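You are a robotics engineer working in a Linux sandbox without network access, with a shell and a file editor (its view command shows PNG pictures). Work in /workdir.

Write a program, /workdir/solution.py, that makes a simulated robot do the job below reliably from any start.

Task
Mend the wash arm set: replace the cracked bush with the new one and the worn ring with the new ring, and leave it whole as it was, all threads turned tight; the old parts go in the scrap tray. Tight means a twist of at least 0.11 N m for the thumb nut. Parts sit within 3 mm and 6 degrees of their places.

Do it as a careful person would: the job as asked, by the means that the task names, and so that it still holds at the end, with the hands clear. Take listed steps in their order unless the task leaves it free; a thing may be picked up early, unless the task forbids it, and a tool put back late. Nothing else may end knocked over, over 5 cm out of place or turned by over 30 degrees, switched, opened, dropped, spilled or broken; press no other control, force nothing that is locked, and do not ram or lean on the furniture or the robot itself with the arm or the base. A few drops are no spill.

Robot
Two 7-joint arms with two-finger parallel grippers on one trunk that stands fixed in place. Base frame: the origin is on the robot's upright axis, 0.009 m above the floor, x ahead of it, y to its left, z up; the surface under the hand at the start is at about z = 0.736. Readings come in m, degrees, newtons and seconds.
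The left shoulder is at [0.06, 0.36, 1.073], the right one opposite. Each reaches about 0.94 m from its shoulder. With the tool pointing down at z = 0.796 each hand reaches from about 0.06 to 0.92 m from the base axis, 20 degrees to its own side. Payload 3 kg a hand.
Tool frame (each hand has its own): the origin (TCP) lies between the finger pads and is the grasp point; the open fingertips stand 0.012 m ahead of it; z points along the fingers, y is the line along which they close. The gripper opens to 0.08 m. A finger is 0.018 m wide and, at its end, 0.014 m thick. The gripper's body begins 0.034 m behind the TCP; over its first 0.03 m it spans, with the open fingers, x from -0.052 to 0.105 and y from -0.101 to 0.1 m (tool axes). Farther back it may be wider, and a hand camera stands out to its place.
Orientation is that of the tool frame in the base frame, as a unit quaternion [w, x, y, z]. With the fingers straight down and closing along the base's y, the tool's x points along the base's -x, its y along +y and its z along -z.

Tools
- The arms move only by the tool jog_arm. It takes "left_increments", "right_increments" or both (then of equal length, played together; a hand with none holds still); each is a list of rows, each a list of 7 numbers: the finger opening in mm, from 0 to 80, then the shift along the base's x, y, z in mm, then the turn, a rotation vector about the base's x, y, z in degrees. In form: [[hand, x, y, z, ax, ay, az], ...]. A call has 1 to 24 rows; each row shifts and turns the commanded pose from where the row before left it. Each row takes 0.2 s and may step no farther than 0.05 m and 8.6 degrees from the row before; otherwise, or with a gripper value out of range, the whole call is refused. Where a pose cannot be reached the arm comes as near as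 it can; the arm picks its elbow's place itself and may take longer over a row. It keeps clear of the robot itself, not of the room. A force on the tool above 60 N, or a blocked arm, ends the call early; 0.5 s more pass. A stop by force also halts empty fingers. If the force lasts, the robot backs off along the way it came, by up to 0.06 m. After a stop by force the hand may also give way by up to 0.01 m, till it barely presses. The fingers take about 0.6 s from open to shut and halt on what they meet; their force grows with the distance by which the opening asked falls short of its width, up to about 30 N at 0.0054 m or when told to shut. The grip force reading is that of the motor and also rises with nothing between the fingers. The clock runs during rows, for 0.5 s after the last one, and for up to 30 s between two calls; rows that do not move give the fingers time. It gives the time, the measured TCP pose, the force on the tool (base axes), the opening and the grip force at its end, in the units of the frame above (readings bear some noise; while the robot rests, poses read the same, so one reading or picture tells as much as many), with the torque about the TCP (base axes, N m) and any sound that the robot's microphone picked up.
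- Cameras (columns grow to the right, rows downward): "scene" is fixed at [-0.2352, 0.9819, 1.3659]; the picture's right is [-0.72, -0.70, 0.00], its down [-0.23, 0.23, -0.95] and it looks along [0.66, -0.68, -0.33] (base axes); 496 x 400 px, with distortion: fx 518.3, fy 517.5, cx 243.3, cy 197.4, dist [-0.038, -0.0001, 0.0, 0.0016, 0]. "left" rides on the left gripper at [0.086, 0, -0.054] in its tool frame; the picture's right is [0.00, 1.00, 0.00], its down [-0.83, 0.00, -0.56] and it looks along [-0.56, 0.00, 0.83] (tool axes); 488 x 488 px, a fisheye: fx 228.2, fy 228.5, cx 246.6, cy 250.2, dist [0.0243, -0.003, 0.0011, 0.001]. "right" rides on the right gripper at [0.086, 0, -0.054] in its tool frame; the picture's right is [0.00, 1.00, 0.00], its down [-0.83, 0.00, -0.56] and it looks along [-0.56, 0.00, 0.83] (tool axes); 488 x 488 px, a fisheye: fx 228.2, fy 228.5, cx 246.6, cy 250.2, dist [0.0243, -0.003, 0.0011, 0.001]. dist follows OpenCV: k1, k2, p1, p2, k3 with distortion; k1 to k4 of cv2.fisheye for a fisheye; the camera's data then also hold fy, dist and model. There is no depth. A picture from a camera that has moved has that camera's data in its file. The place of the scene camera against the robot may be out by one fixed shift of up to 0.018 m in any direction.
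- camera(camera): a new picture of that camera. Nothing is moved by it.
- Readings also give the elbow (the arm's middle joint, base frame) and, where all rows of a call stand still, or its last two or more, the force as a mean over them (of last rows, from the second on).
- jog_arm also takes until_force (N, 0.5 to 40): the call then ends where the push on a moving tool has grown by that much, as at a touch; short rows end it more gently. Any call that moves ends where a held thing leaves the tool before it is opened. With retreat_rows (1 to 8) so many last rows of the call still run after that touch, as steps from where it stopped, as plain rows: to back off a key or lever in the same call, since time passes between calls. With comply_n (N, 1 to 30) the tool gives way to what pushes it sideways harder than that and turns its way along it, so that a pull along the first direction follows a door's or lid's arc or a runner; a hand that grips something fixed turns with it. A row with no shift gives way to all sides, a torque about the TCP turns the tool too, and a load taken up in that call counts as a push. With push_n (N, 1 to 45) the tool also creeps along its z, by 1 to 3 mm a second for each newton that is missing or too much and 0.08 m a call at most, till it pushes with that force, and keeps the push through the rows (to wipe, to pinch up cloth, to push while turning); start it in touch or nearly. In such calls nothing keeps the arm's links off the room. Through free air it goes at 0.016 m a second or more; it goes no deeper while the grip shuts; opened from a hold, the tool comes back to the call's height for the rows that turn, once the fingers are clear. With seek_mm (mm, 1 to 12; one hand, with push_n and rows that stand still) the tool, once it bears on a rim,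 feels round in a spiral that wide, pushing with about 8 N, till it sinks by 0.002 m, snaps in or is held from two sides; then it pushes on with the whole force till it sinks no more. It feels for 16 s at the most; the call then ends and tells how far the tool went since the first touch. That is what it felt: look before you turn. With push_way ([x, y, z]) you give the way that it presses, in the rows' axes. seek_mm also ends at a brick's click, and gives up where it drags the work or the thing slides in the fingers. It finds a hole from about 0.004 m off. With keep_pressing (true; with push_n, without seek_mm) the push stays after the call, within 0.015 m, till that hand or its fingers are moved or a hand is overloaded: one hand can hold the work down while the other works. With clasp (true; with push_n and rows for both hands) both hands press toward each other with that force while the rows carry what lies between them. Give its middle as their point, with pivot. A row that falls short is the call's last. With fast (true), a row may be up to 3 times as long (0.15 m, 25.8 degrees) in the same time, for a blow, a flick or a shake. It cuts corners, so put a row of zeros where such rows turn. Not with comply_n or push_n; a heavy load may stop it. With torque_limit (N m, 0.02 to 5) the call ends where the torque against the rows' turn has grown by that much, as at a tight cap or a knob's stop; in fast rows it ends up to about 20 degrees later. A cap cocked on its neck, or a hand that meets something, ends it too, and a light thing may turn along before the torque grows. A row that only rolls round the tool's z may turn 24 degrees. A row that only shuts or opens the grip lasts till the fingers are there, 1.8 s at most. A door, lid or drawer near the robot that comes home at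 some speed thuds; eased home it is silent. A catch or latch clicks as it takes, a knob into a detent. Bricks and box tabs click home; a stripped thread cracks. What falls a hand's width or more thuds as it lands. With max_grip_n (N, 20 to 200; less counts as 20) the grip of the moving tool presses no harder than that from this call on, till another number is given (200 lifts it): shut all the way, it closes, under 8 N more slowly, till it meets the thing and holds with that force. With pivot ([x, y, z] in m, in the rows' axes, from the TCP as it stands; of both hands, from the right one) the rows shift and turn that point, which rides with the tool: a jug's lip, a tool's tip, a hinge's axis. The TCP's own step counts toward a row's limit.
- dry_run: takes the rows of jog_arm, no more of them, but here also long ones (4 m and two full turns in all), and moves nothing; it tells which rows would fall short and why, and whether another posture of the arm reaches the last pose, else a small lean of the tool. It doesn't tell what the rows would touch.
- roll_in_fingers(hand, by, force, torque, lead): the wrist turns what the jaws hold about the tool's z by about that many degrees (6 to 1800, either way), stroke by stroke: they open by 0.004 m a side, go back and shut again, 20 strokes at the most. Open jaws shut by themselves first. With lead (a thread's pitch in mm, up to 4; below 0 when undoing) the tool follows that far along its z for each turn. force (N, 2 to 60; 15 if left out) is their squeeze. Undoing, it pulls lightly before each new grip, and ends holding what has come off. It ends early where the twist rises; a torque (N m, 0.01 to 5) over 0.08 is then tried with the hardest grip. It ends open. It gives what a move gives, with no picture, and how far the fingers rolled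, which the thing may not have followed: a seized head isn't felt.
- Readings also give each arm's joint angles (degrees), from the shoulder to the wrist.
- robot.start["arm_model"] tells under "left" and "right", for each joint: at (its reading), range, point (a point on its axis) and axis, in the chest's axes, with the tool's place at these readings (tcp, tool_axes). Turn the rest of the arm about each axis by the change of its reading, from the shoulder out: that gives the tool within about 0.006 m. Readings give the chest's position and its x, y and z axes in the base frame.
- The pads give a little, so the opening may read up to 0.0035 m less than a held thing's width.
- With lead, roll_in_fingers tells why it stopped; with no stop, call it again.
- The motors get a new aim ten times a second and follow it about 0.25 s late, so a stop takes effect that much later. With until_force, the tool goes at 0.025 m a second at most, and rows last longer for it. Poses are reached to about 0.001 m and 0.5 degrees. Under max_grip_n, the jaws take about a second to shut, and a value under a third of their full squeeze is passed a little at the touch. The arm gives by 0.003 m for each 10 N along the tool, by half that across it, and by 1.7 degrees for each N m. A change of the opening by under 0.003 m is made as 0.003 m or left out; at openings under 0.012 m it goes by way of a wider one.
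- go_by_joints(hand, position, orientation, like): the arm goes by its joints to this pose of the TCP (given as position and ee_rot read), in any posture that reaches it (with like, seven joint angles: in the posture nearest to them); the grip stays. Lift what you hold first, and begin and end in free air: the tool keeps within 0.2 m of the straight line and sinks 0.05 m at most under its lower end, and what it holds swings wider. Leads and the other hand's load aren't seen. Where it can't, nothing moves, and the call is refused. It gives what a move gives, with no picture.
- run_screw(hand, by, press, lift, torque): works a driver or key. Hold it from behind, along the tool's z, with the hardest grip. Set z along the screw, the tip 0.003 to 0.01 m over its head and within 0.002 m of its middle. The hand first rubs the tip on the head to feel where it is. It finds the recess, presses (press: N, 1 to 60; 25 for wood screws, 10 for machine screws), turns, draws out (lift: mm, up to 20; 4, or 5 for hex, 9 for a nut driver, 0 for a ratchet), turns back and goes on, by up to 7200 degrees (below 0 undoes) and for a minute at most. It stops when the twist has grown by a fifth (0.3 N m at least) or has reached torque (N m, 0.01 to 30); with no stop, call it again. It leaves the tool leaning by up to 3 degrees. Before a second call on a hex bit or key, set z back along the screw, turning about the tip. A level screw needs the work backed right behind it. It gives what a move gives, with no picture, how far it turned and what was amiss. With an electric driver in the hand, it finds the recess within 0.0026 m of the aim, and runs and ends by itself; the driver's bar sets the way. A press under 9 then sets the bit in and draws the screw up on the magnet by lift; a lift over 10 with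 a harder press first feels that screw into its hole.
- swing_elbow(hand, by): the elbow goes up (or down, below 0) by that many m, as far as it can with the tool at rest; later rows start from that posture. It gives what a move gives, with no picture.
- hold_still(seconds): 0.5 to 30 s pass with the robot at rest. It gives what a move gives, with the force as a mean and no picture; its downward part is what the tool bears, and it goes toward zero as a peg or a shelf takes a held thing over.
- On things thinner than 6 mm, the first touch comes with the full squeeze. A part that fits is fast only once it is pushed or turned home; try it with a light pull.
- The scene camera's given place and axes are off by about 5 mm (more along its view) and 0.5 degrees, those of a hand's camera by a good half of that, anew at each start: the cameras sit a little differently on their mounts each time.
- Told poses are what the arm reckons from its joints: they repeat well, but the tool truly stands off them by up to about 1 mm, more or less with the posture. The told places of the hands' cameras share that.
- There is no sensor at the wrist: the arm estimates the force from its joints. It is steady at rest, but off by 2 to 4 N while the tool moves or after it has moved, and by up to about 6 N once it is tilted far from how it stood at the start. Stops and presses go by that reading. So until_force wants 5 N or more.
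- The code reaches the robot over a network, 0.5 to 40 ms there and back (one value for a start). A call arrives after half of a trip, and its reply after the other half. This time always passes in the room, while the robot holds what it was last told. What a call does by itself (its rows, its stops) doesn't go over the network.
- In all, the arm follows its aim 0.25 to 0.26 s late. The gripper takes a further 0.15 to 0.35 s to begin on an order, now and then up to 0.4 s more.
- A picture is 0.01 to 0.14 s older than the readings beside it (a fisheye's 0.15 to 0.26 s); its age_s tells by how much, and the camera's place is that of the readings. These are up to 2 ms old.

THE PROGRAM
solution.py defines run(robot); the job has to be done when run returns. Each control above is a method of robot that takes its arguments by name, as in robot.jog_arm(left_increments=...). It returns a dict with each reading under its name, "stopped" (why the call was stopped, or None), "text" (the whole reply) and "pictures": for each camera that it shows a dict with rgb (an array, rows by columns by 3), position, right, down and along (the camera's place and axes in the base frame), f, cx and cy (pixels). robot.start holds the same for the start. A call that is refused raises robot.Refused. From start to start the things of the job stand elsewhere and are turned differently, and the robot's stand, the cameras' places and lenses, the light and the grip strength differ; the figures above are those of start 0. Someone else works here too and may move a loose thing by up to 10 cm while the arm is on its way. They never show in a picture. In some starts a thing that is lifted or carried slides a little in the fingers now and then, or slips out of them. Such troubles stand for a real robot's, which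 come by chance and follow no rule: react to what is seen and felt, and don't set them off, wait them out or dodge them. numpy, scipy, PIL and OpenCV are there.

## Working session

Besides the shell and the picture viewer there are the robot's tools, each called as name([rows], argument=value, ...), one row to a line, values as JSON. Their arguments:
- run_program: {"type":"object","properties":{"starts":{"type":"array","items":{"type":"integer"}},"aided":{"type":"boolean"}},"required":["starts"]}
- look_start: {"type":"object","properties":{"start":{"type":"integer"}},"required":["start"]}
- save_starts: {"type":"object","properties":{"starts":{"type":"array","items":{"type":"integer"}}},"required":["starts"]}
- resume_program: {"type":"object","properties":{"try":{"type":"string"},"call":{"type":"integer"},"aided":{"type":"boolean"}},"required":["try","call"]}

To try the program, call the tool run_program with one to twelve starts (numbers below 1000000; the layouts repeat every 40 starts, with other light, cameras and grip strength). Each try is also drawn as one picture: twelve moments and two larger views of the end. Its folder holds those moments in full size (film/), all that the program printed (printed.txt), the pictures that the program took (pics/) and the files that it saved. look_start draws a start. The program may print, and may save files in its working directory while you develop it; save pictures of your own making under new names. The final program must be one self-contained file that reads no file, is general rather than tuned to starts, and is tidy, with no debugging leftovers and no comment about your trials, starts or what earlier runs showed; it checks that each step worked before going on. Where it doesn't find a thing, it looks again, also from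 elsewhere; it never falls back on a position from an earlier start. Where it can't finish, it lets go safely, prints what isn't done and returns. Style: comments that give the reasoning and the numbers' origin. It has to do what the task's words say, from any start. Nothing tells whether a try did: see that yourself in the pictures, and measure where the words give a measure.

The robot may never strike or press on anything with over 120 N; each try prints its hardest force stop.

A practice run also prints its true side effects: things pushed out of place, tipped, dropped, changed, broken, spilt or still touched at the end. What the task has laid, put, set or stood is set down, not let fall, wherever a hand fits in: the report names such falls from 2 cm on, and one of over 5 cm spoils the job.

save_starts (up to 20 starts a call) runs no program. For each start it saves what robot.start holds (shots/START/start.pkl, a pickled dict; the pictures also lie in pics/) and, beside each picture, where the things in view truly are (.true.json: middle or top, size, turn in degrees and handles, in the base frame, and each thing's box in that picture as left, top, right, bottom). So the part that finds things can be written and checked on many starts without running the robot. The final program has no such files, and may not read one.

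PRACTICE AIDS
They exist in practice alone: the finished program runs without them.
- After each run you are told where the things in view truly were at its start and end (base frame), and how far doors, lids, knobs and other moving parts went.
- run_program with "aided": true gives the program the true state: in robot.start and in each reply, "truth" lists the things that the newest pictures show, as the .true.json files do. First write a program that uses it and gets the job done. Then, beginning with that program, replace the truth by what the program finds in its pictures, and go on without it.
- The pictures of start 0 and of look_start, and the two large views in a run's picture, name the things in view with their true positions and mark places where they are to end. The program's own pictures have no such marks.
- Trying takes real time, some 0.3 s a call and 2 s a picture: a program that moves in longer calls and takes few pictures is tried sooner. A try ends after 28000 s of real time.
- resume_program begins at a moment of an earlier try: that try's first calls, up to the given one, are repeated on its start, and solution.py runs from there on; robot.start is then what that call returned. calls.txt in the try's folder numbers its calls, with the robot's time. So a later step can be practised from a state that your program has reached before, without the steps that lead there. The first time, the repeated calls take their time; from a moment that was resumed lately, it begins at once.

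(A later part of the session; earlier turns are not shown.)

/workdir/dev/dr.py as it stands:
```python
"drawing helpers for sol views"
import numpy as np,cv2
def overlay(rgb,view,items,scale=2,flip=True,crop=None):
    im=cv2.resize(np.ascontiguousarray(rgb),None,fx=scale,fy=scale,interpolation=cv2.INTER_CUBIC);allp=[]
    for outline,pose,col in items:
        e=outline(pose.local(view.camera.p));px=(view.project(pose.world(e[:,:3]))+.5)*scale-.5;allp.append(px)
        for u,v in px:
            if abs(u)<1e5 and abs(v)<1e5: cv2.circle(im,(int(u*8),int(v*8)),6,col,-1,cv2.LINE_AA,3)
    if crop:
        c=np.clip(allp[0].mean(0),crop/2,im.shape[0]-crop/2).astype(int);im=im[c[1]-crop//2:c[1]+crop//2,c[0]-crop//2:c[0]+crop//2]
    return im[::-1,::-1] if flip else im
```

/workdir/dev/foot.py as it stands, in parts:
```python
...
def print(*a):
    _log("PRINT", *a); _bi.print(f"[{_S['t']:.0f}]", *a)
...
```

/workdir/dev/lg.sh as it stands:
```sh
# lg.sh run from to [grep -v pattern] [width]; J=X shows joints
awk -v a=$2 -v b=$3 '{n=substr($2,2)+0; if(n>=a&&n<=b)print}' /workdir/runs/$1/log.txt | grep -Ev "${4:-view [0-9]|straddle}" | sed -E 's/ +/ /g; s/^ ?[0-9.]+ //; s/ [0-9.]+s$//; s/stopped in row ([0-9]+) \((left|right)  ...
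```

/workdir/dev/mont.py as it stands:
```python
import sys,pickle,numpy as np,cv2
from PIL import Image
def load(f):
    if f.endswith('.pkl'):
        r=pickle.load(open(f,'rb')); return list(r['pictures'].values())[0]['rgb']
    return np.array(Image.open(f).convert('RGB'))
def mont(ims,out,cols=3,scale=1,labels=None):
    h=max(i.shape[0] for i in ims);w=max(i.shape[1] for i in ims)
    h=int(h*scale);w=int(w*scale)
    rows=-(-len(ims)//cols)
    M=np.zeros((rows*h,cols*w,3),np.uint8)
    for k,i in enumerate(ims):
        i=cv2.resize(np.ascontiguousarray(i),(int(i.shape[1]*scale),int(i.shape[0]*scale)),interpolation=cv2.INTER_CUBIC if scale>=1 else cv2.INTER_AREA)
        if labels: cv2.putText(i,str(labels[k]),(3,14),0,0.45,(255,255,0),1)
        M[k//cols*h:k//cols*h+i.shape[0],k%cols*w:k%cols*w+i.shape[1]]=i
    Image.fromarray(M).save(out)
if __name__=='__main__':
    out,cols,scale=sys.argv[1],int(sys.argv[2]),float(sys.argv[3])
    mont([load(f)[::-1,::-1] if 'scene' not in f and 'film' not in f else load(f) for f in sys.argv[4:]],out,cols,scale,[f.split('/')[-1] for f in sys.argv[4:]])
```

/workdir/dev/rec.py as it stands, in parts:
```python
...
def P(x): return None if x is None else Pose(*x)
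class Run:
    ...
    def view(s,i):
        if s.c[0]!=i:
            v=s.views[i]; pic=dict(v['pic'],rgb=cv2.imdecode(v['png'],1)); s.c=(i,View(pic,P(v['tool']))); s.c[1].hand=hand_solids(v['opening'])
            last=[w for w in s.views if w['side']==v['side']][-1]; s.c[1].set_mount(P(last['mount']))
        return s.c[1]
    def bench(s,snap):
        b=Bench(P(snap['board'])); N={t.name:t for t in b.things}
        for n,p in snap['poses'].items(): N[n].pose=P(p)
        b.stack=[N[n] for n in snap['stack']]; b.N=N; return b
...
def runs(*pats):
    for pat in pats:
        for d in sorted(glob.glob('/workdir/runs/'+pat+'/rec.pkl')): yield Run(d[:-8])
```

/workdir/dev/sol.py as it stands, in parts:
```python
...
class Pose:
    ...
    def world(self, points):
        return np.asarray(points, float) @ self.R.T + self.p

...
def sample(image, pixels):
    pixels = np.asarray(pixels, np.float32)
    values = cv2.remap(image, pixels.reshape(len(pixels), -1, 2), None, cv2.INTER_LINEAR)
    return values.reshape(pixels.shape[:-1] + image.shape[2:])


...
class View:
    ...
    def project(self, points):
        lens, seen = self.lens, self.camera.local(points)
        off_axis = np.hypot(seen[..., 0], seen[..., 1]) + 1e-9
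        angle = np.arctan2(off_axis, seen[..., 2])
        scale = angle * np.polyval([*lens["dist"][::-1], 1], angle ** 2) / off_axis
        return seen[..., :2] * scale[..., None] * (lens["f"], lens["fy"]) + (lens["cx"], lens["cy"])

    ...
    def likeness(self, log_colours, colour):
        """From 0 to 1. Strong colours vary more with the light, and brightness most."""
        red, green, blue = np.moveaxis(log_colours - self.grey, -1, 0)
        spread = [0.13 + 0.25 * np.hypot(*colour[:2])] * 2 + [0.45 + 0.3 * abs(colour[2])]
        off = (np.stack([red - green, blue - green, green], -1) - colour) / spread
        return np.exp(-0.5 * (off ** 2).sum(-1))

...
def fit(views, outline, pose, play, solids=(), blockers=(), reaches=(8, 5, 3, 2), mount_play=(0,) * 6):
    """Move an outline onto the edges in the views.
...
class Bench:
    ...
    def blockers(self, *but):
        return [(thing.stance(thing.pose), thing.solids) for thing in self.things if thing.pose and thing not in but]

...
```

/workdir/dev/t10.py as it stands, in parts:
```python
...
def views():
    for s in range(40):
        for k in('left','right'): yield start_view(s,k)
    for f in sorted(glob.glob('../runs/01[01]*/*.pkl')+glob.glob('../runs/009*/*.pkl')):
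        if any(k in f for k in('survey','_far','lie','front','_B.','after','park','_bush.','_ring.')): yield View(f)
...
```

```bash
cd /workdir && cat dev/o14.py; grep -h "see grey wash arm v[0-9]* g[18] " runs/020*/log.txt | sed -E 's/ +/ /g' | cut -c1-140 | head -40; grep -n "def wash_arm_outline" -A14 dev/sol_v4.py; grep -n "def make_wash_arm" -A8 dev/sol_v4.py; grep -n "def drum" -A14 dev/sol_v4.py
```

```text
"re-run find_held; errors against truth"
import sys,time
from rec import *
R={};T=[]
for r in runs(*sys.argv[2:]):
    done=set()
    for o in r.ops:
        if sys.argv[1] not in o['thing'] or o['caller'] not in('check_hold','<genexpr>') or o['view'] in done: continue
        done.add(o['view']);b=r.bench(o['snap']);th=b.N[o['thing']];t=r.truth(o['view'],th)
        if t is None: continue
        v=r.view(o['view']);t0=time.time();f=b.find_held(v,th);T.append(time.time()-t0);c=(0,0,th.height/2)
        if not f: print('none',r.name,o['view'],t.true_tilt);continue
        e=(f.pose.world(c)-t.world(c))@turn(z=v.tool.yaw+180)
        if abs(e).max()>1.9 or abs(f.pose.tilt-t.true_tilt)>3: print(r.name,o['view'],th.name,e,t.true_tilt,round(f.pose.tilt,1),round(f.score,2))
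        else: R.setdefault(th.name,[]).append([*e,f.pose.tilt-t.true_tilt,f.score])
for k,a in R.items(): a=np.array(a);print(k,len(a),a.mean(0),a.std(0),a[:,-1].min().round(2))
print(np.mean(T))
 217.6 #119 see grey wash arm v29 g1 s 0.40 vis 0.33 [527.1 -13.4 895.4] err [-0.9 -0.3 2.4] yaw -0.5 tilt 0.3/0 0.01s
 217.6 #119 see grey wash arm v29 g8 s 0.42 vis 0.33 [527.2 -13.4 893.2] err [-0.9 -0.5 0.2] yaw -0.3 tilt 0.2/0 0.09s
 315.9 #186 see grey wash arm v42 g1 s 0.63 vis 0.98 [527.2 -13.6 736.2] err [-0.8 0.4 0.2] yaw -1.0 tilt 0.0/0 0.01s
 319.9 #188 see grey wash arm v43 g1 s 0.64 vis 0.77 [527.6 -13.8 736.2] err [-0.4 0.2 0.2] yaw -0.2 tilt 0.0/0 0.01s
 329.4 #195 see grey wash arm v44 g1 s 0.41 vis 0.33 [702.6 90.6 894.1] err [ 0.6 -0.4 0.1] yaw -0.5 tilt 0.3/0 0.01s
 329.4 #195 see grey wash arm v44 g8 s 0.41 vis 0.33 [702.6 90.6 894.1] err [ 0.6 -0.4 0.1] yaw -0.5 tilt 0.3/0 0.08s
 206.9 #114 see grey wash arm v28 g1 s 0.43 vis 0.34 [541.8 94.9 910.5] err [-0.3 -0.2 -0.5] yaw -0.1 tilt 0.3/0 0.01s
 206.9 #114 see grey wash arm v28 g8 s 0.43 vis 0.34 [541.8 94.9 910.5] err [-0.3 -0.2 -0.5] yaw -0.1 tilt 0.3/0 0.09s
 298.2 #180 see grey wash arm v41 g1 s 0.61 vis 0.98 [542.6 94.2 754. ] err [-0.4 0.2 -0. ] yaw -0.9 tilt 0.0/0 0.01s
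 301.6 #182 see grey wash arm v42 g1 s 0.67 vis 0.85 [542.6 94.5 754. ] err [-0.4 0.5 -0. ] yaw -0.5 tilt 0.0/0 0.01s
 310.6 #189 see grey wash arm v43 g1 s 0.37 vis 0.35 [733.7 106.1 911. ] err [-0.3 0.1 -0. ] yaw -0.4 tilt 0.1/0 0.01s
 310.6 #189 see grey wash arm v43 g8 s 0.37 vis 0.35 [733.7 106.1 910.9] err [-0.3 0.1 -0.1] yaw -0.4 tilt 0.1/0 0.10s
 184.7 #98 see grey wash arm v24 g1 s 0.48 vis 0.36 [525.9 -88.8 894.9] err [-0. 0.3 -0.1] yaw -0.2 tilt 0.3/0 0.01s
 184.7 #98 see grey wash arm v24 g8 s 0.48 vis 0.37 [525.9 -88.8 894.9] err [-0. 0.3 -0.1] yaw -0.2 tilt 0.3/0 0.10s
 268.6 #158 see grey wash arm v37 g1 s 0.65 vis 0.98 [525.6 -89.3 737.7] err [-0.4 -0.3 0.7] yaw -0.7 tilt 0.0/0 0.01s
 272.6 #160 see grey wash arm v38 g1 s 0.73 vis 0.91 [525.8 -88.9 737.6] err [-0.2 0.1 0.6] yaw 0.0 tilt 0.0/0 0.01s
 280.3 #167 see grey wash arm v39 g1 s 0.41 vis 0.35 [713.6 -52.1 895.8] err [ 0.6 -0.2 -0.2] yaw 0.3 tilt 0.1/0 0.01s
 280.3 #167 see grey wash arm v39 g8 s 0.41 vis 0.35 [713.6 -52.2 895.7] err [ 0.6 -0.2 -0.3] yaw 0.3 tilt 0.1/0 0.09s
 469.4 #316 see grey wash arm v75 g1 s 0.46 vis 0.35 [ 534.6 -126. 894. ] err [-0.4 0.1 0. ] yaw 0.1 tilt 0.3/0 0.01s
 469.4 #316 see grey wash arm v75 g8 s 0.47 vis 0.35 [ 534.6 -126. 894.3] err [-0.4 0.1 0.3] yaw 0.1 tilt 0.1/0 0.08s
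 190.7 #110 see grey wash arm v27 g1 s 0.44 vis 0.36 [464.9 97.7 906.1] err [-0.1 -0.3 0.1] yaw -0.3 tilt 0.2/0 0.01s
 190.7 #110 see grey wash arm v27 g8 s 0.44 vis 0.36 [464.9 97.7 906.1] err [-0.1 -0.3 0.1] yaw -0.3 tilt 0.2/0 0.10s
 293.9 #188 see grey wash arm v44 g1 s 0.62 vis 0.98 [465.1 98.5 749.1] err [0.1 0.5 0.1] yaw -1.0 tilt 0.0/0 0.01s
 297.4 #190 see grey wash arm v45 g1 s 0.70 vis 0.91 [464.9 98. 749.2] err [-0.1 -0. 0.2] yaw -0.6 tilt 0.0/0 0.01s
 305.7 #197 see grey wash arm v46 g1 s 0.41 vis 0.39 [652.9 142.4 906.5] err [-0.1 -0.6 -0.5] yaw 0.0 tilt 0.0/0 0.01s
 305.7 #197 see grey wash arm v46 g8 s 0.41 vis 0.39 [653. 142.4 906.5] err [-0.1 -0.6 -0.5] yaw 0.0 tilt 0.1/0 0.10s
 311.2 #200 see grey wash arm v47 g1 s 0.31 vis 0.37 [712. 154.8 835.4] err [-0.1 1.9 0.4] yaw -0.2 tilt 0.3/0 0.01s
 311.2 #200 see grey wash arm v47 g8 s 0.37 vis 0.36 [713.4 147.2 836.6] err [ 1.2 -5. 1.6] yaw 0.7 tilt 3.5/0 !! 0.09s
 209.8 #119 see grey wash arm v29 g1 s 0.51 vis 0.35 [509.4 38.7 904.9] err [ 0.4 0.8 -0.1] yaw 0.9 tilt 0.1/0 0.01s
 209.8 #119 see grey wash arm v29 g8 s 0.51 vis 0.35 [509.4 38.7 904.9] err [ 0.4 0.8 -0.1] yaw 0.9 tilt 0.1/0 0.09s
 295.7 #182 see grey wash arm v42 g1 s 0.68 vis 0.98 [508.6 40. 747.2] err [1.6 1. 0.2] yaw -0.3 tilt 0.0/0 0.01s
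 298.4 #184 see grey wash arm v43 g1 s 0.75 vis 0.91 [508.3 39.5 747. ] err [1.3 0.5 0. ] yaw 0.1 tilt 0.0/0 0.01s
 306.5 #191 see grey wash arm v44 g1 s 0.48 vis 0.35 [700.8 28.6 904.5] err [0.9 0.5 0.5] yaw 0.9 tilt 0.2/0 0.01s
 306.5 #191 see grey wash arm v44 g8 s 0.49 vis 0.36 [700.8 28.6 904. ] err [ 0.8 0.5 -0. ] yaw 0.8 tilt 0.4/0 0.10s
 174.2 #95 see grey wash arm v24 g1 s 0.50 vis 0.39 [458. 90.3 895.3] err [-0. 0.3 0.3] yaw 0.4 tilt 0.2/0 0.01s
 174.2 #95 see grey wash arm v24 g8 s 0.50 vis 0.39 [458. 90.3 895.3] err [-0. 0.3 0.3] yaw 0.4 tilt 0.2/0 0.10s
 263.8 #157 see grey wash arm v37 g1 s 0.62 vis 0.98 [457.9 90.7 737.9] err [-0.1 -0.3 0.9] yaw -0.4 tilt 0.0/0 0.01s
 274.4 #165 see grey wash arm v40 g1 s 0.64 vis 0.98 [447.9 -3. 737.9] err [0.9 0. 0.9] yaw -0.3 tilt 0.0/0 0.01s
 277.9 #167 see grey wash arm v41 g1 s 0.70 vis 0.91 [447.7 -2.8 738. ] err [0.7 0.2 1. ] yaw 0.1 tilt 0.0/0 0.01s
 286.8 #174 see grey wash arm v42 g1 s 0.46 vis 0.37 [645.5 125.3 895. ] err [-0.5 0.3 0. ] yaw -0.5 tilt 0.0/0 0.01s
221:def wash_arm_outline(eye):
222-    edges = [rod(eye, [(26, 16.8), (60, 18.4), (145, 10.9)], 0, 18.1, 2.2), drum(eye, 25, 0, 28, 8.4)]
223-    for end in (149.8, -149.8):
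224-        z = 2 if eye[0] / end > 1 else 16       # from beyond it, the lower corner stands out
225-        edges.append(line((end, -7, z), (end, 7, z), 1.2))
226-    for x, y in ((50, 0), (80, 3), (110, 0), (137, 3)):     # the nozzles' slots
227-        edges.append(both_ends([line((x + side, y - 3, 20.2), (x + side, y + 3, 20.2), 1.5) for side in (1, -1)]))
228-    return np.vstack(edges)
229-
230-
231-def rinse_arm_outline(eye):
232-    marks = [line((139.5, -5, 16), (139.5, 5, 16), 1)]
233-    marks += [circle(4.9, 16.5, 12, x) for x in (45, 78, 111)]  # the brass nozzles
234-    tubes, caps = rod(eye, [(20, 6.5), (128, 6.5)], 3.5, 16.5, 6.5), rod(eye, [(131, 7.5), (139, 7.5)], 2.5, 17.5, 3)
235-    return np.vstack([both_ends(marks), tubes, caps, drum(eye, 18, 0, 22, 8.4)])
328:def make_wash_arm():
329-    # Its hub sits too deep for the fingers, so it is held by a blade, so far out
330-    # that the box on the hand's back passes the spindle by 8.
331-    patch = both_ends([line((30, y, 17), (140, y, 17), 12) for y in (-8, 8)])[:, :3]
332-    return Part("grey wash arm", wash_arm_outline, [post(25, 0, 28), block(150, 19, 2, 22)], patch,
333-                (-0.03, 0.03, -0.15), width=38, seat=56, grip=14.5, back=69, spare=((100, 31),))
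334-
335-
336-def make_rinse_arm():
196:def drum(eye, radius, z0, z1, bore):
197-    """An upright cylinder with a bore: its top, its flanks and the near side of its foot."""
198-    edges = [circle(radius, z1), circle(bore, z1, 24)]
199-    if np.hypot(*eye[:2]) > 1.5 * radius:
200-        foot = circle(radius, z0)
201-        edges.append(foot[foot[:, :2] @ eye[:2] > radius ** 2])
202-        for side in (1, -1):
203-            flank = grazing(eye[:2], radius, side)
204-            edges.append(line((*flank, z0), (*flank, z1), 2))
205-    return np.vstack(edges)
206-
207-
208-def rod(eye, stations, z0, z1, rounding):
209-    """The flanks of a level bar with rounded corners on either side of a hub; stations are (x, half width)."""
210-    edges = []
```

```bash
cd /workdir && sh dev/lg.sh 023_start10 405 450 'view [0-9]|> ' 200 | head -70
```

```text
#410 FALLEN new ring [94, 95, 96] err [360.4 123.6 696.3] tilt 57.3/0 !!
#420 FALLEN new ring [97, 98, 99] err [365.3 129. 697.8] tilt 68.5/0 !!
#424 find scrap tray v100 s 0.62 [ 583. -231.9 752.6] err [1. 0.1 0.6] yaw 1.2
#424 find steel rinse arm v100 s 0.65 [448. -31.8 745.8] err [0 0.2 -0.2] yaw -0.0
#424 find worn ring v100 s 0.83 [ 585.1 -196.6 756.6] err [ 1.1 -0.5 0.6] tilt 0.3/0
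#424 find new ring v100 NONE
#424 PRINT Trying again: the new ring is not where it was.
#427 find stand v101 s 0.82 [706.5 71.5 752.6] err [0.5 0.5 0.1] yaw 0.6
#437 FALLEN new ring [102, 103, 104] err [365.8 128.6 695.8] tilt 70.5/0 !!
#440 find scrap tray v105 s 0.67 [ 582.7 -231.5 752.6] err [0.7 0.5 0.6] yaw 0.9
#440 find steel rinse arm v105 s 0.65 [447.9 -31.6 745.7] err [-0.1 0.4 -0.3] yaw -0.0
#440 find worn ring v105 s 0.84 [ 585. -196.3 756.6] err [ 1. -0.3 0.6] tilt 0.2/0
#440 find new ring v105 NONE
#440 PRINT Trying again: the new ring is not where it was.
#443 find stand v106 s 0.78 [706.4 71.9 752.6] err [0.4 0.9 0.1] yaw 0.6
```

```bash
cd /workdir && for a in "023_start11 725 770" "023_start4 265 310" "023_start8 290 335" "023_start9 535 580" "023_start9 95 140"; do echo "== $a"; sh dev/lg.sh $a 'xxxx' 170 | grep -E "FALLEN|PRINT|TRIAL|find (steel|thumb)|see " | head -16; done
```

```text
== 023_start11 725 770
#733 FALLEN steel rinse arm [171, 172, 173] err [-12.7 -5.8 16.1] yaw 14.1 tilt 70.4/90 !!
#738 find steel rinse arm v174 NONE
#738 PRINT Trying again: the steel rinse arm is not where it was.
#751 FALLEN steel rinse arm [176, 177, 178] err [ 2.3 -2.7 -13.2] yaw 4.7 tilt 18.2/90 !!
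#755 find steel rinse arm v179 NONE
#755 PRINT Trying again: the steel rinse arm is not where it was.
#760 see steel rinse arm v181 g21 NONE [(0.21, 0.91), (0.21, 0.94), (0.19, 0.92), (0.21, 0.93), (0.21, 0.95), (0.2, 0.93), (0.25, 0.93), (0.24, 0.94), (0.24, 0.94), (0.22
#760 see steel rinse arm v181 g182 NONE [(0.21, 0.94), (0.22, 0.93), (0.19, 0.86), (0.22, 0.77), (0.2, 0.72), (0.24, 0.71), (0.23, 0.79), (0.23, 0.89), (0.19, 0.94), (0.2
#769 FALLEN steel rinse arm [182, 183, 184] err [-11.5 -23.9 0.8] yaw -19.7 tilt 65.4/90 !!
== 023_start4 265 310
#266 PRINT Trying again: the steel rinse arm slipped (lab).
#270 see steel rinse arm v69 g1 NONE [(0.46, 0.52)]
#270 see steel rinse arm v69 g8 NONE [(0.46, 0.56), (0.4, 0.53), (0.4, 0.48), (0.46, 0.55), (0.42, 0.49), (0.36, 0.46), (0.35, 0.49), (0.35, 0.49)]
#275 find steel rinse arm v70 s 0.27 [560.2 31.9 752.2] err [-3.8 -1.1 -5.8] yaw 0.0 tilt 0.0/90 !!
#279 find steel rinse arm v71 NONE
#279 PRINT Trying again: the steel rinse arm is not where it was.
#282 find steel rinse arm v72 s 0.28 [559.6 34.2 751.5] err [-4.4 1.2 -6.5] yaw -0.3 tilt 0.0/90 !!
#285 find steel rinse arm v73 s 0.30 [559.2 34.9 751.2] err [-4.8 1.9 -6.8] yaw -0.4 tilt 0.0/90 !!
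#285 see steel rinse arm v73 g1 s 0.30 vis 0.99 [559.2 34.9 751.4] err [-4.8 1.9 -6.6] yaw -0.4 tilt 0.0/90 !!
#287 find steel rinse arm v74 NONE
#287 PRINT Trying again: the steel rinse arm is not where it was.
#290 find steel rinse arm v75 s 0.28 [559.4 34.7 751.5] err [-4.6 1.7 -6.5] yaw -0.4 tilt 0.0/90 !!
#293 find steel rinse arm v76 s 0.29 [559.3 34.6 751.6] err [-4.7 1.6 -6.4] yaw -0.3 tilt 0.0/90 !!
#293 see steel rinse arm v76 g1 s 0.29 vis 0.99 [559.3 34.6 751.4] err [-4.7 1.6 -6.6] yaw -0.3 tilt 0.0/90 !!
#295 find steel rinse arm v77 NONE
#295 PRINT Trying again: the steel rinse arm is not where it was.
== 023_start8 290 335
#298 FALLEN steel rinse arm [69, 70, 71] err [-0.1 0.6 0.3] yaw -20.7 tilt 179.0/180
#303 find steel rinse arm v72 NONE
#303 PRINT Trying again: the steel rinse arm is not where it was.
#315 FALLEN steel rinse arm [74, 75, 76] err [0.6 1.5 0.4] yaw 13.7 tilt 0.6/180
#318 find steel rinse arm v77 NONE
#318 PRINT Trying again: the steel rinse arm is not where it was.
#330 FALLEN steel rinse arm [79, 80, 81] err [0.5 1.9 0.5] yaw -18.1 tilt 178.7/180
#333 find steel rinse arm v82 s 0.24 [566.8 15.3 760.9] err [-0.2 2.6 0.9] yaw -18.2 tilt 178.8/180
#335 find steel rinse arm v83 NONE
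#335 PRINT Trying again: the steel rinse arm is not where it was.
== 023_start9 535 580
#545 FALLEN steel rinse arm [146, 147, 148] err [ 0.9 0.1 -0.6] yaw -32.2 tilt 88.8/90
#549 find steel rinse arm v149 NONE
#549 PRINT Trying again: the steel rinse arm is not where it was.
#562 FALLEN steel rinse arm [151, 152, 153] err [ 0.6 -0.7 -4.9] yaw 1.5 tilt 60.0/90 !!
#565 find steel rinse arm v154 NONE
#565 PRINT Trying again: the steel rinse arm is not where it was.
#578 FALLEN steel rinse arm [156, 157, 158] err [ 1.5 4.4 -4.6] yaw -0.7 tilt 9.4/90 !!
== 023_start9 95 140
#100 see steel rinse arm v27 g1 s 0.42 vis 0.69 [661.6 -64.2 896.7] err [ 0.7 -0.1 0.7] yaw -0.3 tilt 0.9/1
#100 see steel rinse arm v27 g8 s 0.42 vis 0.69 [661.6 -64.2 896.7] err [ 0.7 -0.1 0.7] yaw -0.3 tilt 0.9/1
#100 find thumb nut v27 NONE
#105 find steel rinse arm v28 s 0.52 [661.7 -65.1 745.1] err [ 0.7 -1.1 0.1] yaw -0.7
#108 find steel rinse arm v29 s 0.52 [661.3 -64.4 745.6] err [ 0.3 -0.4 0.6] yaw 0.1
#108 find thumb nut v29 NONE
#108 PRINT Trying again: the thumb nut is not where it was.
#120 FALLEN thumb nut [31, 32, 33] err [-533.1 -789.3 854.6] tilt 114.9/180 !!
#123 find steel rinse arm v34 s 0.52 [661.5 -64.5 745.4] err [ 0.5 -0.5 0.4] yaw 0.1
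#123 find thumb nut v34 NONE
#123 PRINT Trying again: the thumb nut is not where it was.
#135 FALLEN thumb nut [36, 37, 38] err [-534.6 -784.1 857.4] tilt 115.8/180 !!
#138 find steel rinse arm v39 s 0.52 [661.6 -64.4 745.6] err [ 0.6 -0.4 0.6] yaw 0.1
#138 find thumb nut v39 NONE
#138 PRINT Trying again: the thumb nut is not where it was.
```

```bash
cd /workdir/dev && cat d2.py; cat o7.py; cat > d4.py <<'EOF'
"find_fallen statistics on recorded calls"
import sys,time,pickle
from rec import *
out=[]
for r in runs(*sys.argv[1:]):
    for o in r.ops:
        if o['caller']!='fallen' or not o['views']: continue
        b=r.bench(o['snap']);th=b.N[o['thing']];vs=[]
        for i in o['views']: vs.append(r.view(i))
        t=r.views[o['views'][-1]]['truth'][th.name]
        pose=P(o['result'])
        if pose is None: print(r.name,o['views'],th.name,'NONE',t['tilt']); continue
        e=pose.world(th.middle)-1000*np.array(t['centre'])
        bl=b.blockers(th)
        f=fit(vs,th.outline,pose,(.01,.01,.01,0,0,0),th.solids,bl,(2,))
        each=[fit([v],th.outline,pose,(.01,.01,.01,0,0,0),th.solids,bl,(2,)).match for v in vs]
        patch=pose.world(th.patch*(1,1,1 if th.long else .5))
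        lk=[float(v.likeness(sample(v.log,v.project(patch)),th.colour).mean()) for v in vs]
        print(r.name[4:],o['views'][0],th.name[:9],'OK ' if abs(e).max()<4 else 'off' if abs(e).max()<30 else 'BAD',int(abs(e).max()),int(pose.tilt),t['tilt'],'m %.2f n %d'%(f.match,f.count),np.array(each),np.array(lk),'h %.0f'%(pose.world(th.middle)[2]-b.board.p[2]))
EOF
python3 d4.py '023*' | sort -k3,5 | cut -c1-150
```

```text
"crops round a thing: run:view:thing ..."
import sys
from rec import *
ims=[];lab=[];R={}
for a in sys.argv[1:]:
    n,i,name=a.split(':');i=int(i);r=R.setdefault(n,None) or Run(n);R[n]=r
    v=r.view(i);name=[k for k in r.views[i]['truth'] if name in k][0];t=r.views[i]['truth'][name]
    c=np.clip(v.project(1000*np.array([t['centre']]))[0],0,487).astype(int);h=120 if 'arm' in name else 60
    im=np.pad(v.lens['rgb'],((h,h),(h,h),(0,0)))[c[1]:c[1]+2*h,c[0]:c[0]+2*h]
    ims.append(cv2.resize(im[::-1,::-1],(300,300),interpolation=cv2.INTER_CUBIC));lab.append(f"{n[4:]} v{i} {name[:10]} t{t['tilt']}")
mont(ims,'/tmp/a.png',4,1,lab)
"o7.py run:view:thing ... overlay truth (magenta) and find (yellow)"
import sys
from rec import *
ims=[];lab=[];C={}
for a in sys.argv[1:]:
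    n,i,t=a.split(':');i=int(i);r=C.setdefault(n,None) or Run(n);C[n]=r;b=r.bench(r.views[i]['snap']);th=[x for x in b.things if t in x.name][0];vw=r.view(i);tp=r.truth(i,th,True)
    f=b.find(vw,th,130)
    im=overlay(vw.lens['rgb'],vw,[(lambda e:th.outline(e)[::4],tp,(255,0,255))]+([(th.outline,f.pose,(255,255,0))] if f else []),2 if th.long else 3,crop=400);ims.append(im);lab.append(f'{a} {f and round(f.score,2)}')
mont(ims,'/tmp/a.png',3,1,lab)
023_start9 [75, 76, 77] thumb nut NONE 180
023_start8 [90, 91, 92] steel rinse arm NONE 180
start4 137 grey wash BAD 156 179 180 m 0.62 n 728 [0.59 0.69 0.58] [0.95 0.9  0.86] h 9
start10 163 grey wash OK  0 10 10 m 0.77 n 889 [0.71 0.77 0.83] [0.97 0.97 0.98] h 25
start11 141 grey wash OK  0 90 90 m 0.60 n 794 [0.55 0.68 0.58] [0.57 0.35 0.78] h 39
start11 149 grey wash OK  0 0 0 m 0.79 n 905 [0.78 0.76 0.82] [0.96 0.97 0.99] h 8
start6 121 grey wash OK  1 41 42 m 0.70 n 865 [0.71 0.69 0.71] [0.88 0.88 0.93] h 21
start6 129 grey wash OK  2 90 90 m 0.67 n 778 [0.69 0.67 0.66] [0.94 0.94 0.16] h 16
start6 137 grey wash OK  1 0 0 m 0.78 n 905 [0.76 0.77 0.82] [0.98 0.98 0.97] h 8
start8 159 grey wash OK  1 179 180 m 0.60 n 728 [0.61 0.63 0.54] [0.92 0.94 0.86] h 8
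start9 210 grey wash OK  0 90 90 m 0.71 n 826 [0.74 0.72 0.65] [0.1  0.09 0.87] h 18
start9 217 grey wash OK  0 0 0 m 0.80 n 897 [0.75 0.82 0.82] [0.91 0.9  0.91] h 7
start10 189 new bush OK  0 0 180 m 0.86 n 328 [0.81 0.87 0.88] [0.8  0.82 0.74] h 8
start10 192 new bush OK  0 0 180 m 0.86 n 328 [0.83 0.88 0.88] [0.85 0.87 0.86] h 8
start11 160 new bush OK  0 1 0 m 0.70 n 283 [0.77 0.62 0.73] [0.93 0.89 0.64] h 22
start11 69 new bush OK  0 89 90 m 0.83 n 331 [0.88 0.69 0.91] [0.82 0.88 0.76] h 21
start11 77 new bush OK  0 0 0 m 0.83 n 329 [0.86 0.8  0.83] [0.93 0.91 0.94] h 8
start5 33 new bush OK  0 89 90 m 0.80 n 333 [0.84 0.69 0.85] [0.49 0.75 0.52] h 20
start5 41 new bush OK  0 0 180 m 0.83 n 330 [0.82 0.76 0.9 ] [0.73 0.75 0.78] h 7
start6 148 new bush OK  1 0 180 m 0.78 n 282 [0.79 0.77 0.78] [0.99 0.92 0.64] h 21
start7 41 new bush OK  0 89 90 m 0.79 n 331 [0.64 0.86 0.86] [0.89 0.74 0.61] h 20
start7 49 new bush OK  1 0 0 m 0.85 n 328 [0.85 0.86 0.85] [0.87 0.93 0.93] h 7
start8 191 new bush OK  1 28 30 m 0.82 n 329 [0.8  0.82 0.83] [0.96 0.98 0.9 ] h 17
start9 115 new bush OK  0 89 90 m 0.85 n 332 [0.76 0.9  0.88] [0.54 0.8  0.57] h 14
start9 124 new bush OK  0 0 0 m 0.86 n 328 [0.87 0.87 0.82] [0.93 0.91 0.92] h 7
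start9 227 new bush OK  0 0 0 m 0.87 n 328 [0.9  0.89 0.82] [0.92 0.9  0.91] h 7
start10 102 new ring BAD 695 70 0 m 0.69 n 327 [0.76 0.84 0.46] [0.13 0.13 0.1 ] h -4
start10 107 new ring BAD 697 76 0 m 0.48 n 327 [0.52 0.53 0.41] [0.13 0.13 0.1 ] h -2
start10 113 new ring BAD 701 69 0 m 0.56 n 232 [0.72 0.64 0.42] [0.12 0.14 0.09] h 2
start10 119 new ring BAD 701 66 0 m 0.59 n 229 [0.76 0.64 0.46] [0.13 0.13 0.08] h 2
start10 124 new ring BAD 697 66 0 m 0.66 n 278 [0.85 0.81 0.4 ] [0.14 0.13 0.09] h -2
start10 129 new ring BAD 696 70 0 m 0.65 n 278 [0.81 0.75 0.42] [0.13 0.12 0.1 ] h -3
start10 134 new ring BAD 701 67 0 m 0.62 n 228 [0.84 0.74 0.43] [0.12 0.12 0.08] h 2
start10 140 new ring BAD 690 70 0 m 0.61 n 327 [0.69 0.84 0.31] [0.12 0.12 0.09] h -9
start10 145 new ring BAD 701 81 0 m 0.50 n 327 [0.55 0.5  0.46] [0.12 0.13 0.08] h 2
start10 151 new ring BAD 696 79 0 m 0.49 n 327 [0.49 0.56 0.41] [0.13 0.13 0.11] h -3
start10 94 new ring BAD 696 57 0 m 0.54 n 279 [0.52 0.7  0.38] [0.09 0.08 0.06] h -3
start10 97 new ring BAD 697 68 0 m 0.61 n 228 [0.81 0.76 0.42] [0.09 0.1  0.07] h -2
start10 46 new ring OK  0 89 90 m 0.76 n 327 [0.83 0.74 0.71] [0.71 0.76 0.69] h 15
start10 54 new ring OK  0 0 180 m 0.91 n 324 [0.91 0.91 0.92] [0.79 0.78 0.69] h 7
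start11 113 new ring OK  0 1 0 m 0.85 n 216 [0.82 0.89 0.  ] [0.87 0.85 0.19] h 7
start4 118 new ring OK  0 1 0 m 0.77 n 326 [0.9  0.9  0.53] [0.62 0.73 0.4 ] h 0
start4 121 new ring OK  0 0 0 m 0.90 n 325 [0.91 0.93 0.86] [0.69 0.67 0.67] h 1
start4 45 new ring OK  1 89 90 m 0.67 n 327 [0.67 0.68 0.66] [0.65 0.64 0.69] h 16
start4 53 new ring OK  1 0 180 m 0.85 n 325 [0.86 0.85 0.86] [0.76 0.75 0.63] h 8
start6 108 new ring OK  1 1 0 m 0.83 n 324 [0.81 0.86 0.81] [0.69 0.74 0.59] h 22
start6 47 new ring OK  0 89 90 m 0.75 n 327 [0.8  0.73 0.73] [0.64 0.75 0.62] h 14
start6 52 new ring OK  0 89 90 m 0.72 n 327 [0.79 0.68 0.68] [0.64 0.74 0.64] h 15
start6 60 new ring OK  1 0 0 m 0.88 n 325 [0.88 0.88 0.88] [0.79 0.78 0.64] h 7
start7 102 new ring OK  0 0 0 m 0.91 n 216 [0.9  0.92 0.  ] [0.71 0.72 0.17] h 21
start8 141 new ring OK  1 2 0 m 0.82 n 322 [0.83 0.84 0.78] [0.54 0.67 0.94] h 7
start8 144 new ring OK  1 0 0 m 0.81 n 324 [0.87 0.76 0.79] [0.82 0.85 0.79] h 7
start8 46 new ring OK  0 89 90 m 0.78 n 327 [0.67 0.74 0.91] [0.87 0.69 0.77] h 14
start8 54 new ring OK  1 0 180 m 0.83 n 325 [0.81 0.82 0.84] [0.84 0.83 0.74] h 7
start9 194 new ring OK  0 0 180 m 0.90 n 324 [0.9  0.91 0.89] [0.69 0.77 0.6 ] h 6
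start11 209 steel rin BAD 161 140 90 m 0.41 n 577 [0.48 0.41 0.32] [0.08 0.05 0.03] h 125
start11 215 steel rin BAD 31 67 90 m 0.41 n 910 [0.6  0.33 0.27] [0.03 0.03 0.06] h 22
start11 226 steel rin BAD 35 127 90 m 0.40 n 701 [0.5  0.39 0.29] [0.09 0.06 0.06] h 13
start10 202 steel rin OK  0 135 135 m 0.50 n 743 [0.42 0.56 0.52] [0.58 0.58 0.03] h 20
start10 210 steel rin OK  0 1 0 m 0.66 n 952 [0.65 0.67 0.66] [0.77 0.77 0.84] h 5
start10 73 steel rin OK  0 89 90 m 0.51 n 895 [0.46 0.51 0.55] [0.79 0.73 0.34] h 12
start10 81 steel rin OK  0 1 0 m 0.66 n 952 [0.66 0.66 0.66] [0.77 0.82 0.9 ] h 5
start11 100 steel rin OK  0 0 0 m 0.72 n 952 [0.74 0.7  0.74] [0.66 0.7  0.75] h 5
start11 92 steel rin OK  0 178 180 m 0.59 n 736 [0.6  0.56 0.61] [0.14 0.13 0.23] h 5
start5 56 steel rin OK  1 179 180 m 0.60 n 736 [0.59 0.6  0.59] [0.19 0.17 0.24] h 2
start5 64 steel rin OK  1 0 0 m 0.68 n 950 [0.67 0.65 0.72] [0.84 0.77 0.79] h 8
start6 83 steel rin OK  1 90 90 m 0.49 n 813 [0.49 0.48 0.51] [0.68 0.77 0.82] h 11
start6 91 steel rin OK  2 1 0 m 0.64 n 952 [0.62 0.62 0.68] [0.75 0.81 0.84] h 2
start7 78 steel rin OK  0 93 90 m 0.53 n 824 [0.5  0.49 0.58] [0.6  0.74 0.76] h 11
start7 86 steel rin OK  1 0 0 m 0.61 n 951 [0.59 0.65 0.58] [0.7  0.7  0.82] h 9
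start8 101 steel rin OK  1 177 180 m 0.43 n 748 [0.44 0.39 0.45] [0.3  0.29 0.38] h 5
start8 106 steel rin OK  1 177 180 m 0.44 n 749 [0.45 0.41 0.45] [0.3  0.29 0.38] h 5
start8 111 steel rin OK  1 177 180 m 0.43 n 748 [0.46 0.38 0.45] [0.3  0.29 0.38] h 5
start8 116 steel rin OK  1 177 180 m 0.43 n 748 [0.45 0.37 0.47] [0.3  0.3  0.38] h 5
start8 122 steel rin OK  2 177 180 m 0.42 n 748 [0.43 0.39 0.45] [0.3  0.29 0.38] h 5
start8 127 steel rin OK  1 177 180 m 0.44 n 749 [0.45 0.43 0.44] [0.3  0.3  0.38] h 5
start8 69 steel rin OK  0 178 180 m 0.44 n 750 [0.43 0.43 0.46] [0.24 0.25 0.3 ] h 4
start8 74 steel rin OK  1 0 180 m 0.40 n 954 [0.39 0.41 0.41] [0.3  0.34 0.35] h 5
start8 79 steel rin OK  1 178 180 m 0.42 n 748 [0.44 0.39 0.45] [0.31 0.3  0.38] h 5
start8 85 steel rin OK  2 178 180 m 0.41 n 742 [0.42 0.39 0.41] [0.29 0.3  0.32] h 5
start8 93 steel rin OK  1 179 180 m 0.51 n 706 [0.45 0.55 0.52] [0.21 0.23 0.25] h 4
start8 96 steel rin OK  1 178 180 m 0.41 n 742 [0.42 0.4  0.42] [0.29 0.3  0.31] h 5
start9 138 steel rin OK  0 90 90 m 0.52 n 894 [0.43 0.58 0.54] [0.74 0.67 0.61] h 16
start9 146 steel rin OK  0 88 90 m 0.46 n 815 [0.47 0.45 0.45] [0.8  0.44 0.72] h 18
start9 162 steel rin OK  0 90 90 m 0.49 n 814 [0.53 0.5  0.44] [0.71 0.47 0.79] h 18
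start9 167 steel rin OK  0 89 90 m 0.49 n 814 [0.5  0.47 0.49] [0.76 0.36 0.78] h 19
start9 172 steel rin OK  0 88 90 m 0.47 n 815 [0.48 0.47 0.45] [0.78 0.41 0.76] h 18
start9 180 steel rin OK  0 0 0 m 0.68 n 950 [0.66 0.69 0.69] [0.83 0.76 0.83] h 9
start11 171 steel rin off 16 70 90 m 0.43 n 771 [0.61 0.42 0.26] [0.02 0.03 0.05] h 48
start11 176 steel rin off 13 18 90 m 0.41 n 951 [0.43 0.46 0.34] [0.42 0.46 0.28] h 19
start11 182 steel rin off 23 65 90 m 0.47 n 872 [0.55 0.48 0.36] [0.02 0.03 0.03] h 33
start11 187 steel rin off 12 21 90 m 0.40 n 867 [0.43 0.46 0.29] [0.47 0.49 0.08] h 19
start11 193 steel rin off 22 65 90 m 0.49 n 885 [0.6  0.54 0.31] [0.02 0.02 0.05] h 29
start11 198 steel rin off 29 54 90 m 0.40 n 919 [0.51 0.42 0.26] [0.03 0.03 0.06] h 27
start11 204 steel rin off 19 57 90 m 0.43 n 928 [0.58 0.42 0.26] [0.02 0.03 0.05] h 47
start11 212 steel rin off 13 170 90 m 0.40 n 529 [0.48 0.27 0.41] [0.31 0.18 0.1 ] h 18
start11 220 steel rin off 22 54 90 m 0.44 n 911 [0.53 0.49 0.28] [0.02 0.03 0.07] h 30
start11 232 steel rin off 22 63 90 m 0.46 n 908 [0.6  0.41 0.36] [0.02 0.03 0.06] h 29
start9 151 steel rin off 4 59 90 m 0.46 n 913 [0.61 0.43 0.38] [0.36 0.73 0.76] h 14
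start9 156 steel rin off 4 9 90 m 0.44 n 954 [0.44 0.47 0.43] [0.58 0.75 0.74] h 14
start11 20 thumb nut BAD 101 120 90 m 0.43 n 293 [0.2  0.31 0.57] [0.74 0.33 0.62] h 119
start9 102 thumb nut BAD 822 50 180 m 0.45 n 294 [0.59 0.55 0.24] [0.65 0.56 0.45] h 80
start9 20 thumb nut BAD 821 35 180 m 0.50 n 210 [0.75 0.3  0.32] [0.82 0.87 0.35] h 72
start9 23 thumb nut BAD 858 125 180 m 0.51 n 419 [0.49 0.68 0.3 ] [0.82 0.87 0.05] h 116
start9 31 thumb nut BAD 854 114 180 m 0.45 n 358 [0.78 0.21 0.39] [0.56 0.73 0.19] h 112
start9 36 thumb nut BAD 857 115 180 m 0.41 n 355 [0.75 0.18 0.33] [0.58 0.75 0.2 ] h 114
start9 41 thumb nut BAD 848 37 180 m 0.42 n 316 [0.22 0.25 0.78] [0.48 0.66 0.17] h 106
start9 47 thumb nut BAD 856 62 180 m 0.47 n 405 [0.77 0.25 0.35] [0.56 0.7  0.21] h 113
start9 52 thumb nut BAD 862 113 180 m 0.46 n 294 [0.31 0.22 0.76] [0.08 0.67 0.47] h 120
start9 55 thumb nut BAD 750 47 180 m 0.74 n 107 [0.   0.   0.74] [0.5  0.95 0.16] h 8
start9 58 thumb nut BAD 859 139 180 m 0.45 n 361 [0.52 0.54 0.31] [0.23 0.29 0.17] h 117
start9 64 thumb nut BAD 830 67 180 m 0.42 n 357 [0.19 0.13 0.76] [0.  0.  0.5] h 87
start9 67 thumb nut BAD 861 102 180 m 0.39 n 282 [0.61 0.3  0.35] [0.45 0.58 0.15] h 119
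start9 72 thumb nut BAD 755 110 180 m 0.51 n 118 [0.16 0.   0.67] [0.67 0.72 0.68] h 13
start9 78 thumb nut BAD 857 62 180 m 0.44 n 406 [0.76 0.24 0.26] [0.55 0.69 0.15] h 115
start9 84 thumb nut BAD 863 59 180 m 0.42 n 348 [0.21 0.68 0.2 ] [0.53 0.4  0.4 ] h 121
start9 87 thumb nut BAD 762 48 180 m 0.46 n 320 [0.26 0.56 0.4 ] [0.2  0.32 0.28] h 20
start9 90 thumb nut BAD 858 58 180 m 0.46 n 303 [0.55 0.42 0.33] [0.63 0.45 0.06] h 116
start9 96 thumb nut BAD 862 40 180 m 0.42 n 315 [0.21 0.29 0.77] [0.24 0.38 0.32] h 120
start10 20 thumb nut OK  0 89 90 m 0.75 n 413 [0.84 0.72 0.72] [0.51 0.86 0.43] h 18
start10 28 thumb nut OK  0 179 180 m 0.83 n 453 [0.82 0.83 0.84] [0.84 0.95 0.95] h 9
start10 36 thumb nut OK  0 0 0 m 0.80 n 318 [0.78 0.81 0.82] [0.7  0.77 0.89] h 8
start11 23 thumb nut OK  0 90 90 m 0.60 n 260 [0.64 0.55 0.  ] [0.62 0.92 0.55] h 18
start11 40 thumb nut OK  0 0 0 m 0.83 n 318 [0.81 0.83 0.83] [0.76 0.9  0.96] h 9
start4 20 thumb nut OK  3 91 90 m 0.56 n 413 [0.48 0.53 0.72] [0.47 0.53 0.76] h 19
start4 26 thumb nut OK  0 91 90 m 0.63 n 367 [0.66 0.68 0.57] [0.69 0.71 0.82] h 18
start4 35 thumb nut OK  0 1 0 m 0.83 n 316 [0.82 0.82 0.86] [0.78 0.93 0.89] h 9
start5 20 thumb nut OK  1 0 0 m 0.88 n 320 [0.91 0.86 0.87] [0.85 0.89 0.52] h 2
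start5 23 thumb nut OK  0 0 0 m 0.88 n 318 [0.87 0.9  0.88] [0.71 0.82 0.92] h 2
start6 20 thumb nut OK  1 90 90 m 0.63 n 367 [0.69 0.49 0.68] [0.55 0.87 0.38] h 17
start6 29 thumb nut OK  1 179 180 m 0.78 n 454 [0.78 0.76 0.8 ] [0.91 0.95 0.96] h 9
start6 37 thumb nut OK  2 0 0 m 0.78 n 318 [0.8  0.79 0.76] [0.85 0.88 0.98] h 6
start7 20 thumb nut OK  0 179 180 m 0.75 n 458 [0.84 0.83 0.59] [0.94 0.91 0.84] h 2
start7 23 thumb nut OK  0 179 180 m 0.81 n 456 [0.82 0.81 0.81] [0.92 0.89 0.98] h 2
start7 31 thumb nut OK  0 0 0 m 0.83 n 318 [0.8  0.83 0.87] [0.66 0.9  0.92] h 8
start8 20 thumb nut OK  1 90 90 m 0.60 n 367 [0.67 0.45 0.65] [0.62 0.91 0.34] h 17
start8 28 thumb nut OK  1 179 180 m 0.74 n 454 [0.72 0.75 0.73] [0.82 0.97 0.97] h 8
start8 36 thumb nut OK  0 0 0 m 0.76 n 318 [0.8  0.76 0.7 ] [0.7  0.75 0.84] h 9
start4 108 worn ring OK  1 0 0 m 0.81 n 324 [0.74 0.9  0.79] [0.85 0.84 0.79] h 5
```

```bash
cd /workdir/dev && python3 d2.py 023_start11:171:rinse 023_start11:172:rinse 023_start11:173:rinse 023_start11:174:rinse 023_start8:69:rinse 023_start8:70:rinse 023_start8:71:rinse 023_start8:72:rinse 023_start9:146:rinse 023_start9:147:rinse 023_start9:148:rinse 023_start9:149:rinse
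```

```text
(no output)
```

View /tmp/a.png

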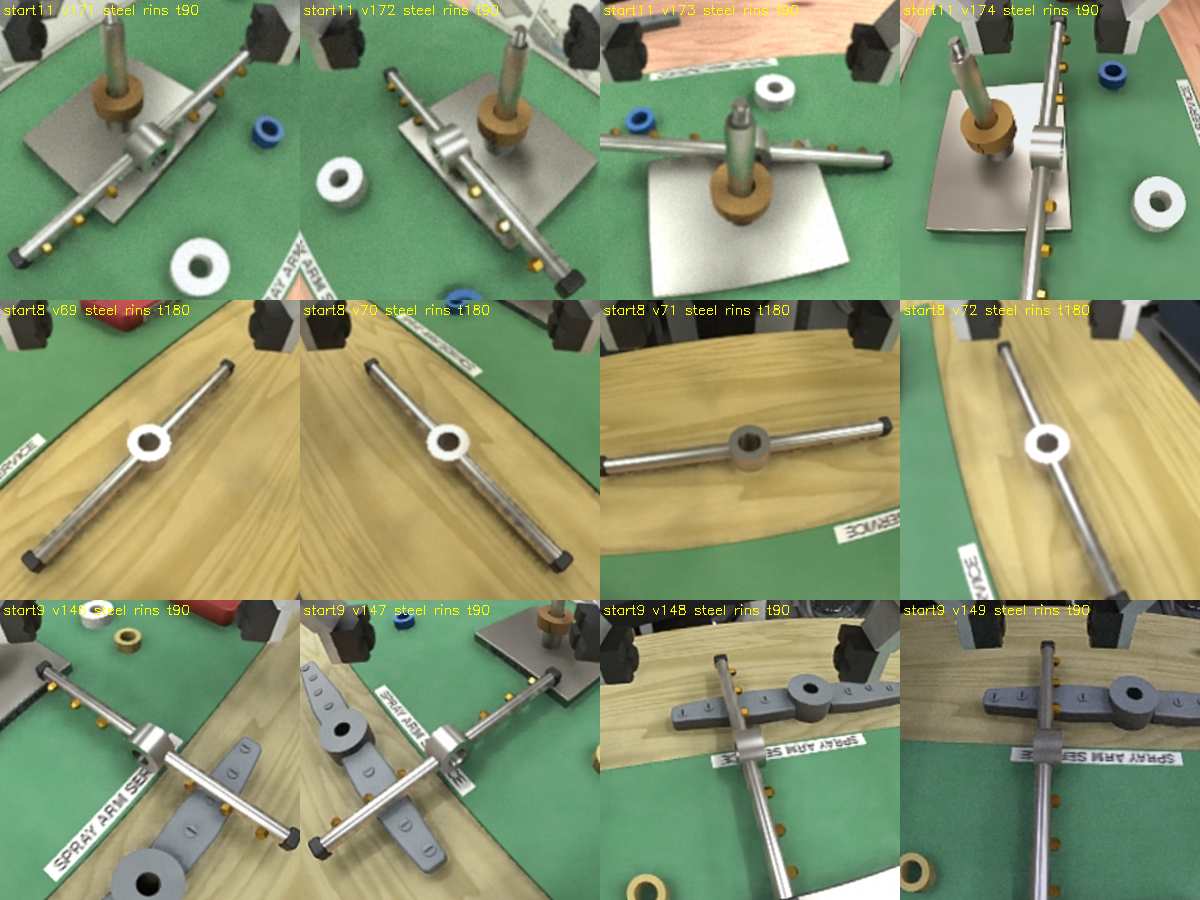

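```bash
cd /workdir && sh dev/lg.sh 023_start5 285 318 'xxx' 150 | grep -E "FALLEN|PRINT|TRIAL|find new|find stand"; echo; sh dev/lg.sh 023_start9 505 526 'view|> ' 170 | cut -c1-170; echo; grep -n "above 60\|60 N" runs/023*/log.txt | sed -E 's/ +/ /g' | cut -c1-260
```

```text
#292 find stand v69 s 0.70 [ 812.2 -161.1 746.9] err [0.2 0.9 1.4] yaw 0.0
#292 find new bush v69 s 0.83 [713.9 -57. 747. ] err [-0.2 -0.1 2. ] tilt 0.6/180
#292 find new ring v69 s 0.84 [832. 15.5 746.8] err [-1.1 0.4 1.8] tilt 0.3/0
#300 find stand v71 s 0.82 [ 813.1 -162.5 746.9] err [ 1.1 -0.5 1.4] yaw -0.2
#300 find new bush v71 s 0.83 [715. -59. 746.7] err [ 1. -2. 1.7] tilt 0.2/180
#313 TRIAL new ring stand

#507 find stand v141 s 0.83 [801.3 -56.4 745.9] err [ 0.3 -1.4 1.4] yaw 0.1
#507 find thumb nut v141 NONE
#507 find worn ring v141 s 0.89 [ 694.5 -180.2 745.7] err [-0.5 -0.2 0.7] tilt 0.2/0
#507 find new bush v141 s 0.89 [ 756.2 -207.9 745.8] err [-0.9 -0.9 0.8] tilt 0.2/0
#507 find steel rinse arm v141 s 0.35 [654.9 -23. 761.1] err [ 0.1 -1.9 -1.9] yaw -85.4 tilt 90.1/90
#509 find steel rinse arm v142 s 0.32 [654.6 -22.5 762.4] err [-0.2 -1.4 -0.6] yaw -87.5 tilt 90.0/90
#523 PRINT Trying again: the jaws shut to 0 mm, not on the steel rinse arm.

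runs/023_start10/log.txt:1004:1014.2 #620 find new ring v160 NONE 0.01s
runs/023_start6/log.txt:1175:1053.5 #683 jog_ l 2 [ 0. 0.1 -22.1 0. 0. -0. ] {'until_force': 7} -> [699.4 151.6 787.3] o 39.9 F [-0.6 0.5 0. ] M [0.24, 0.04, -0.01] stopped in row 1 (left hand): the force on the tool passed its limit at 60 N (the readings are 
runs/023_start9/log.txt:925:1033.9 #584 find steel rinse arm v160 NONE 0.02s
```

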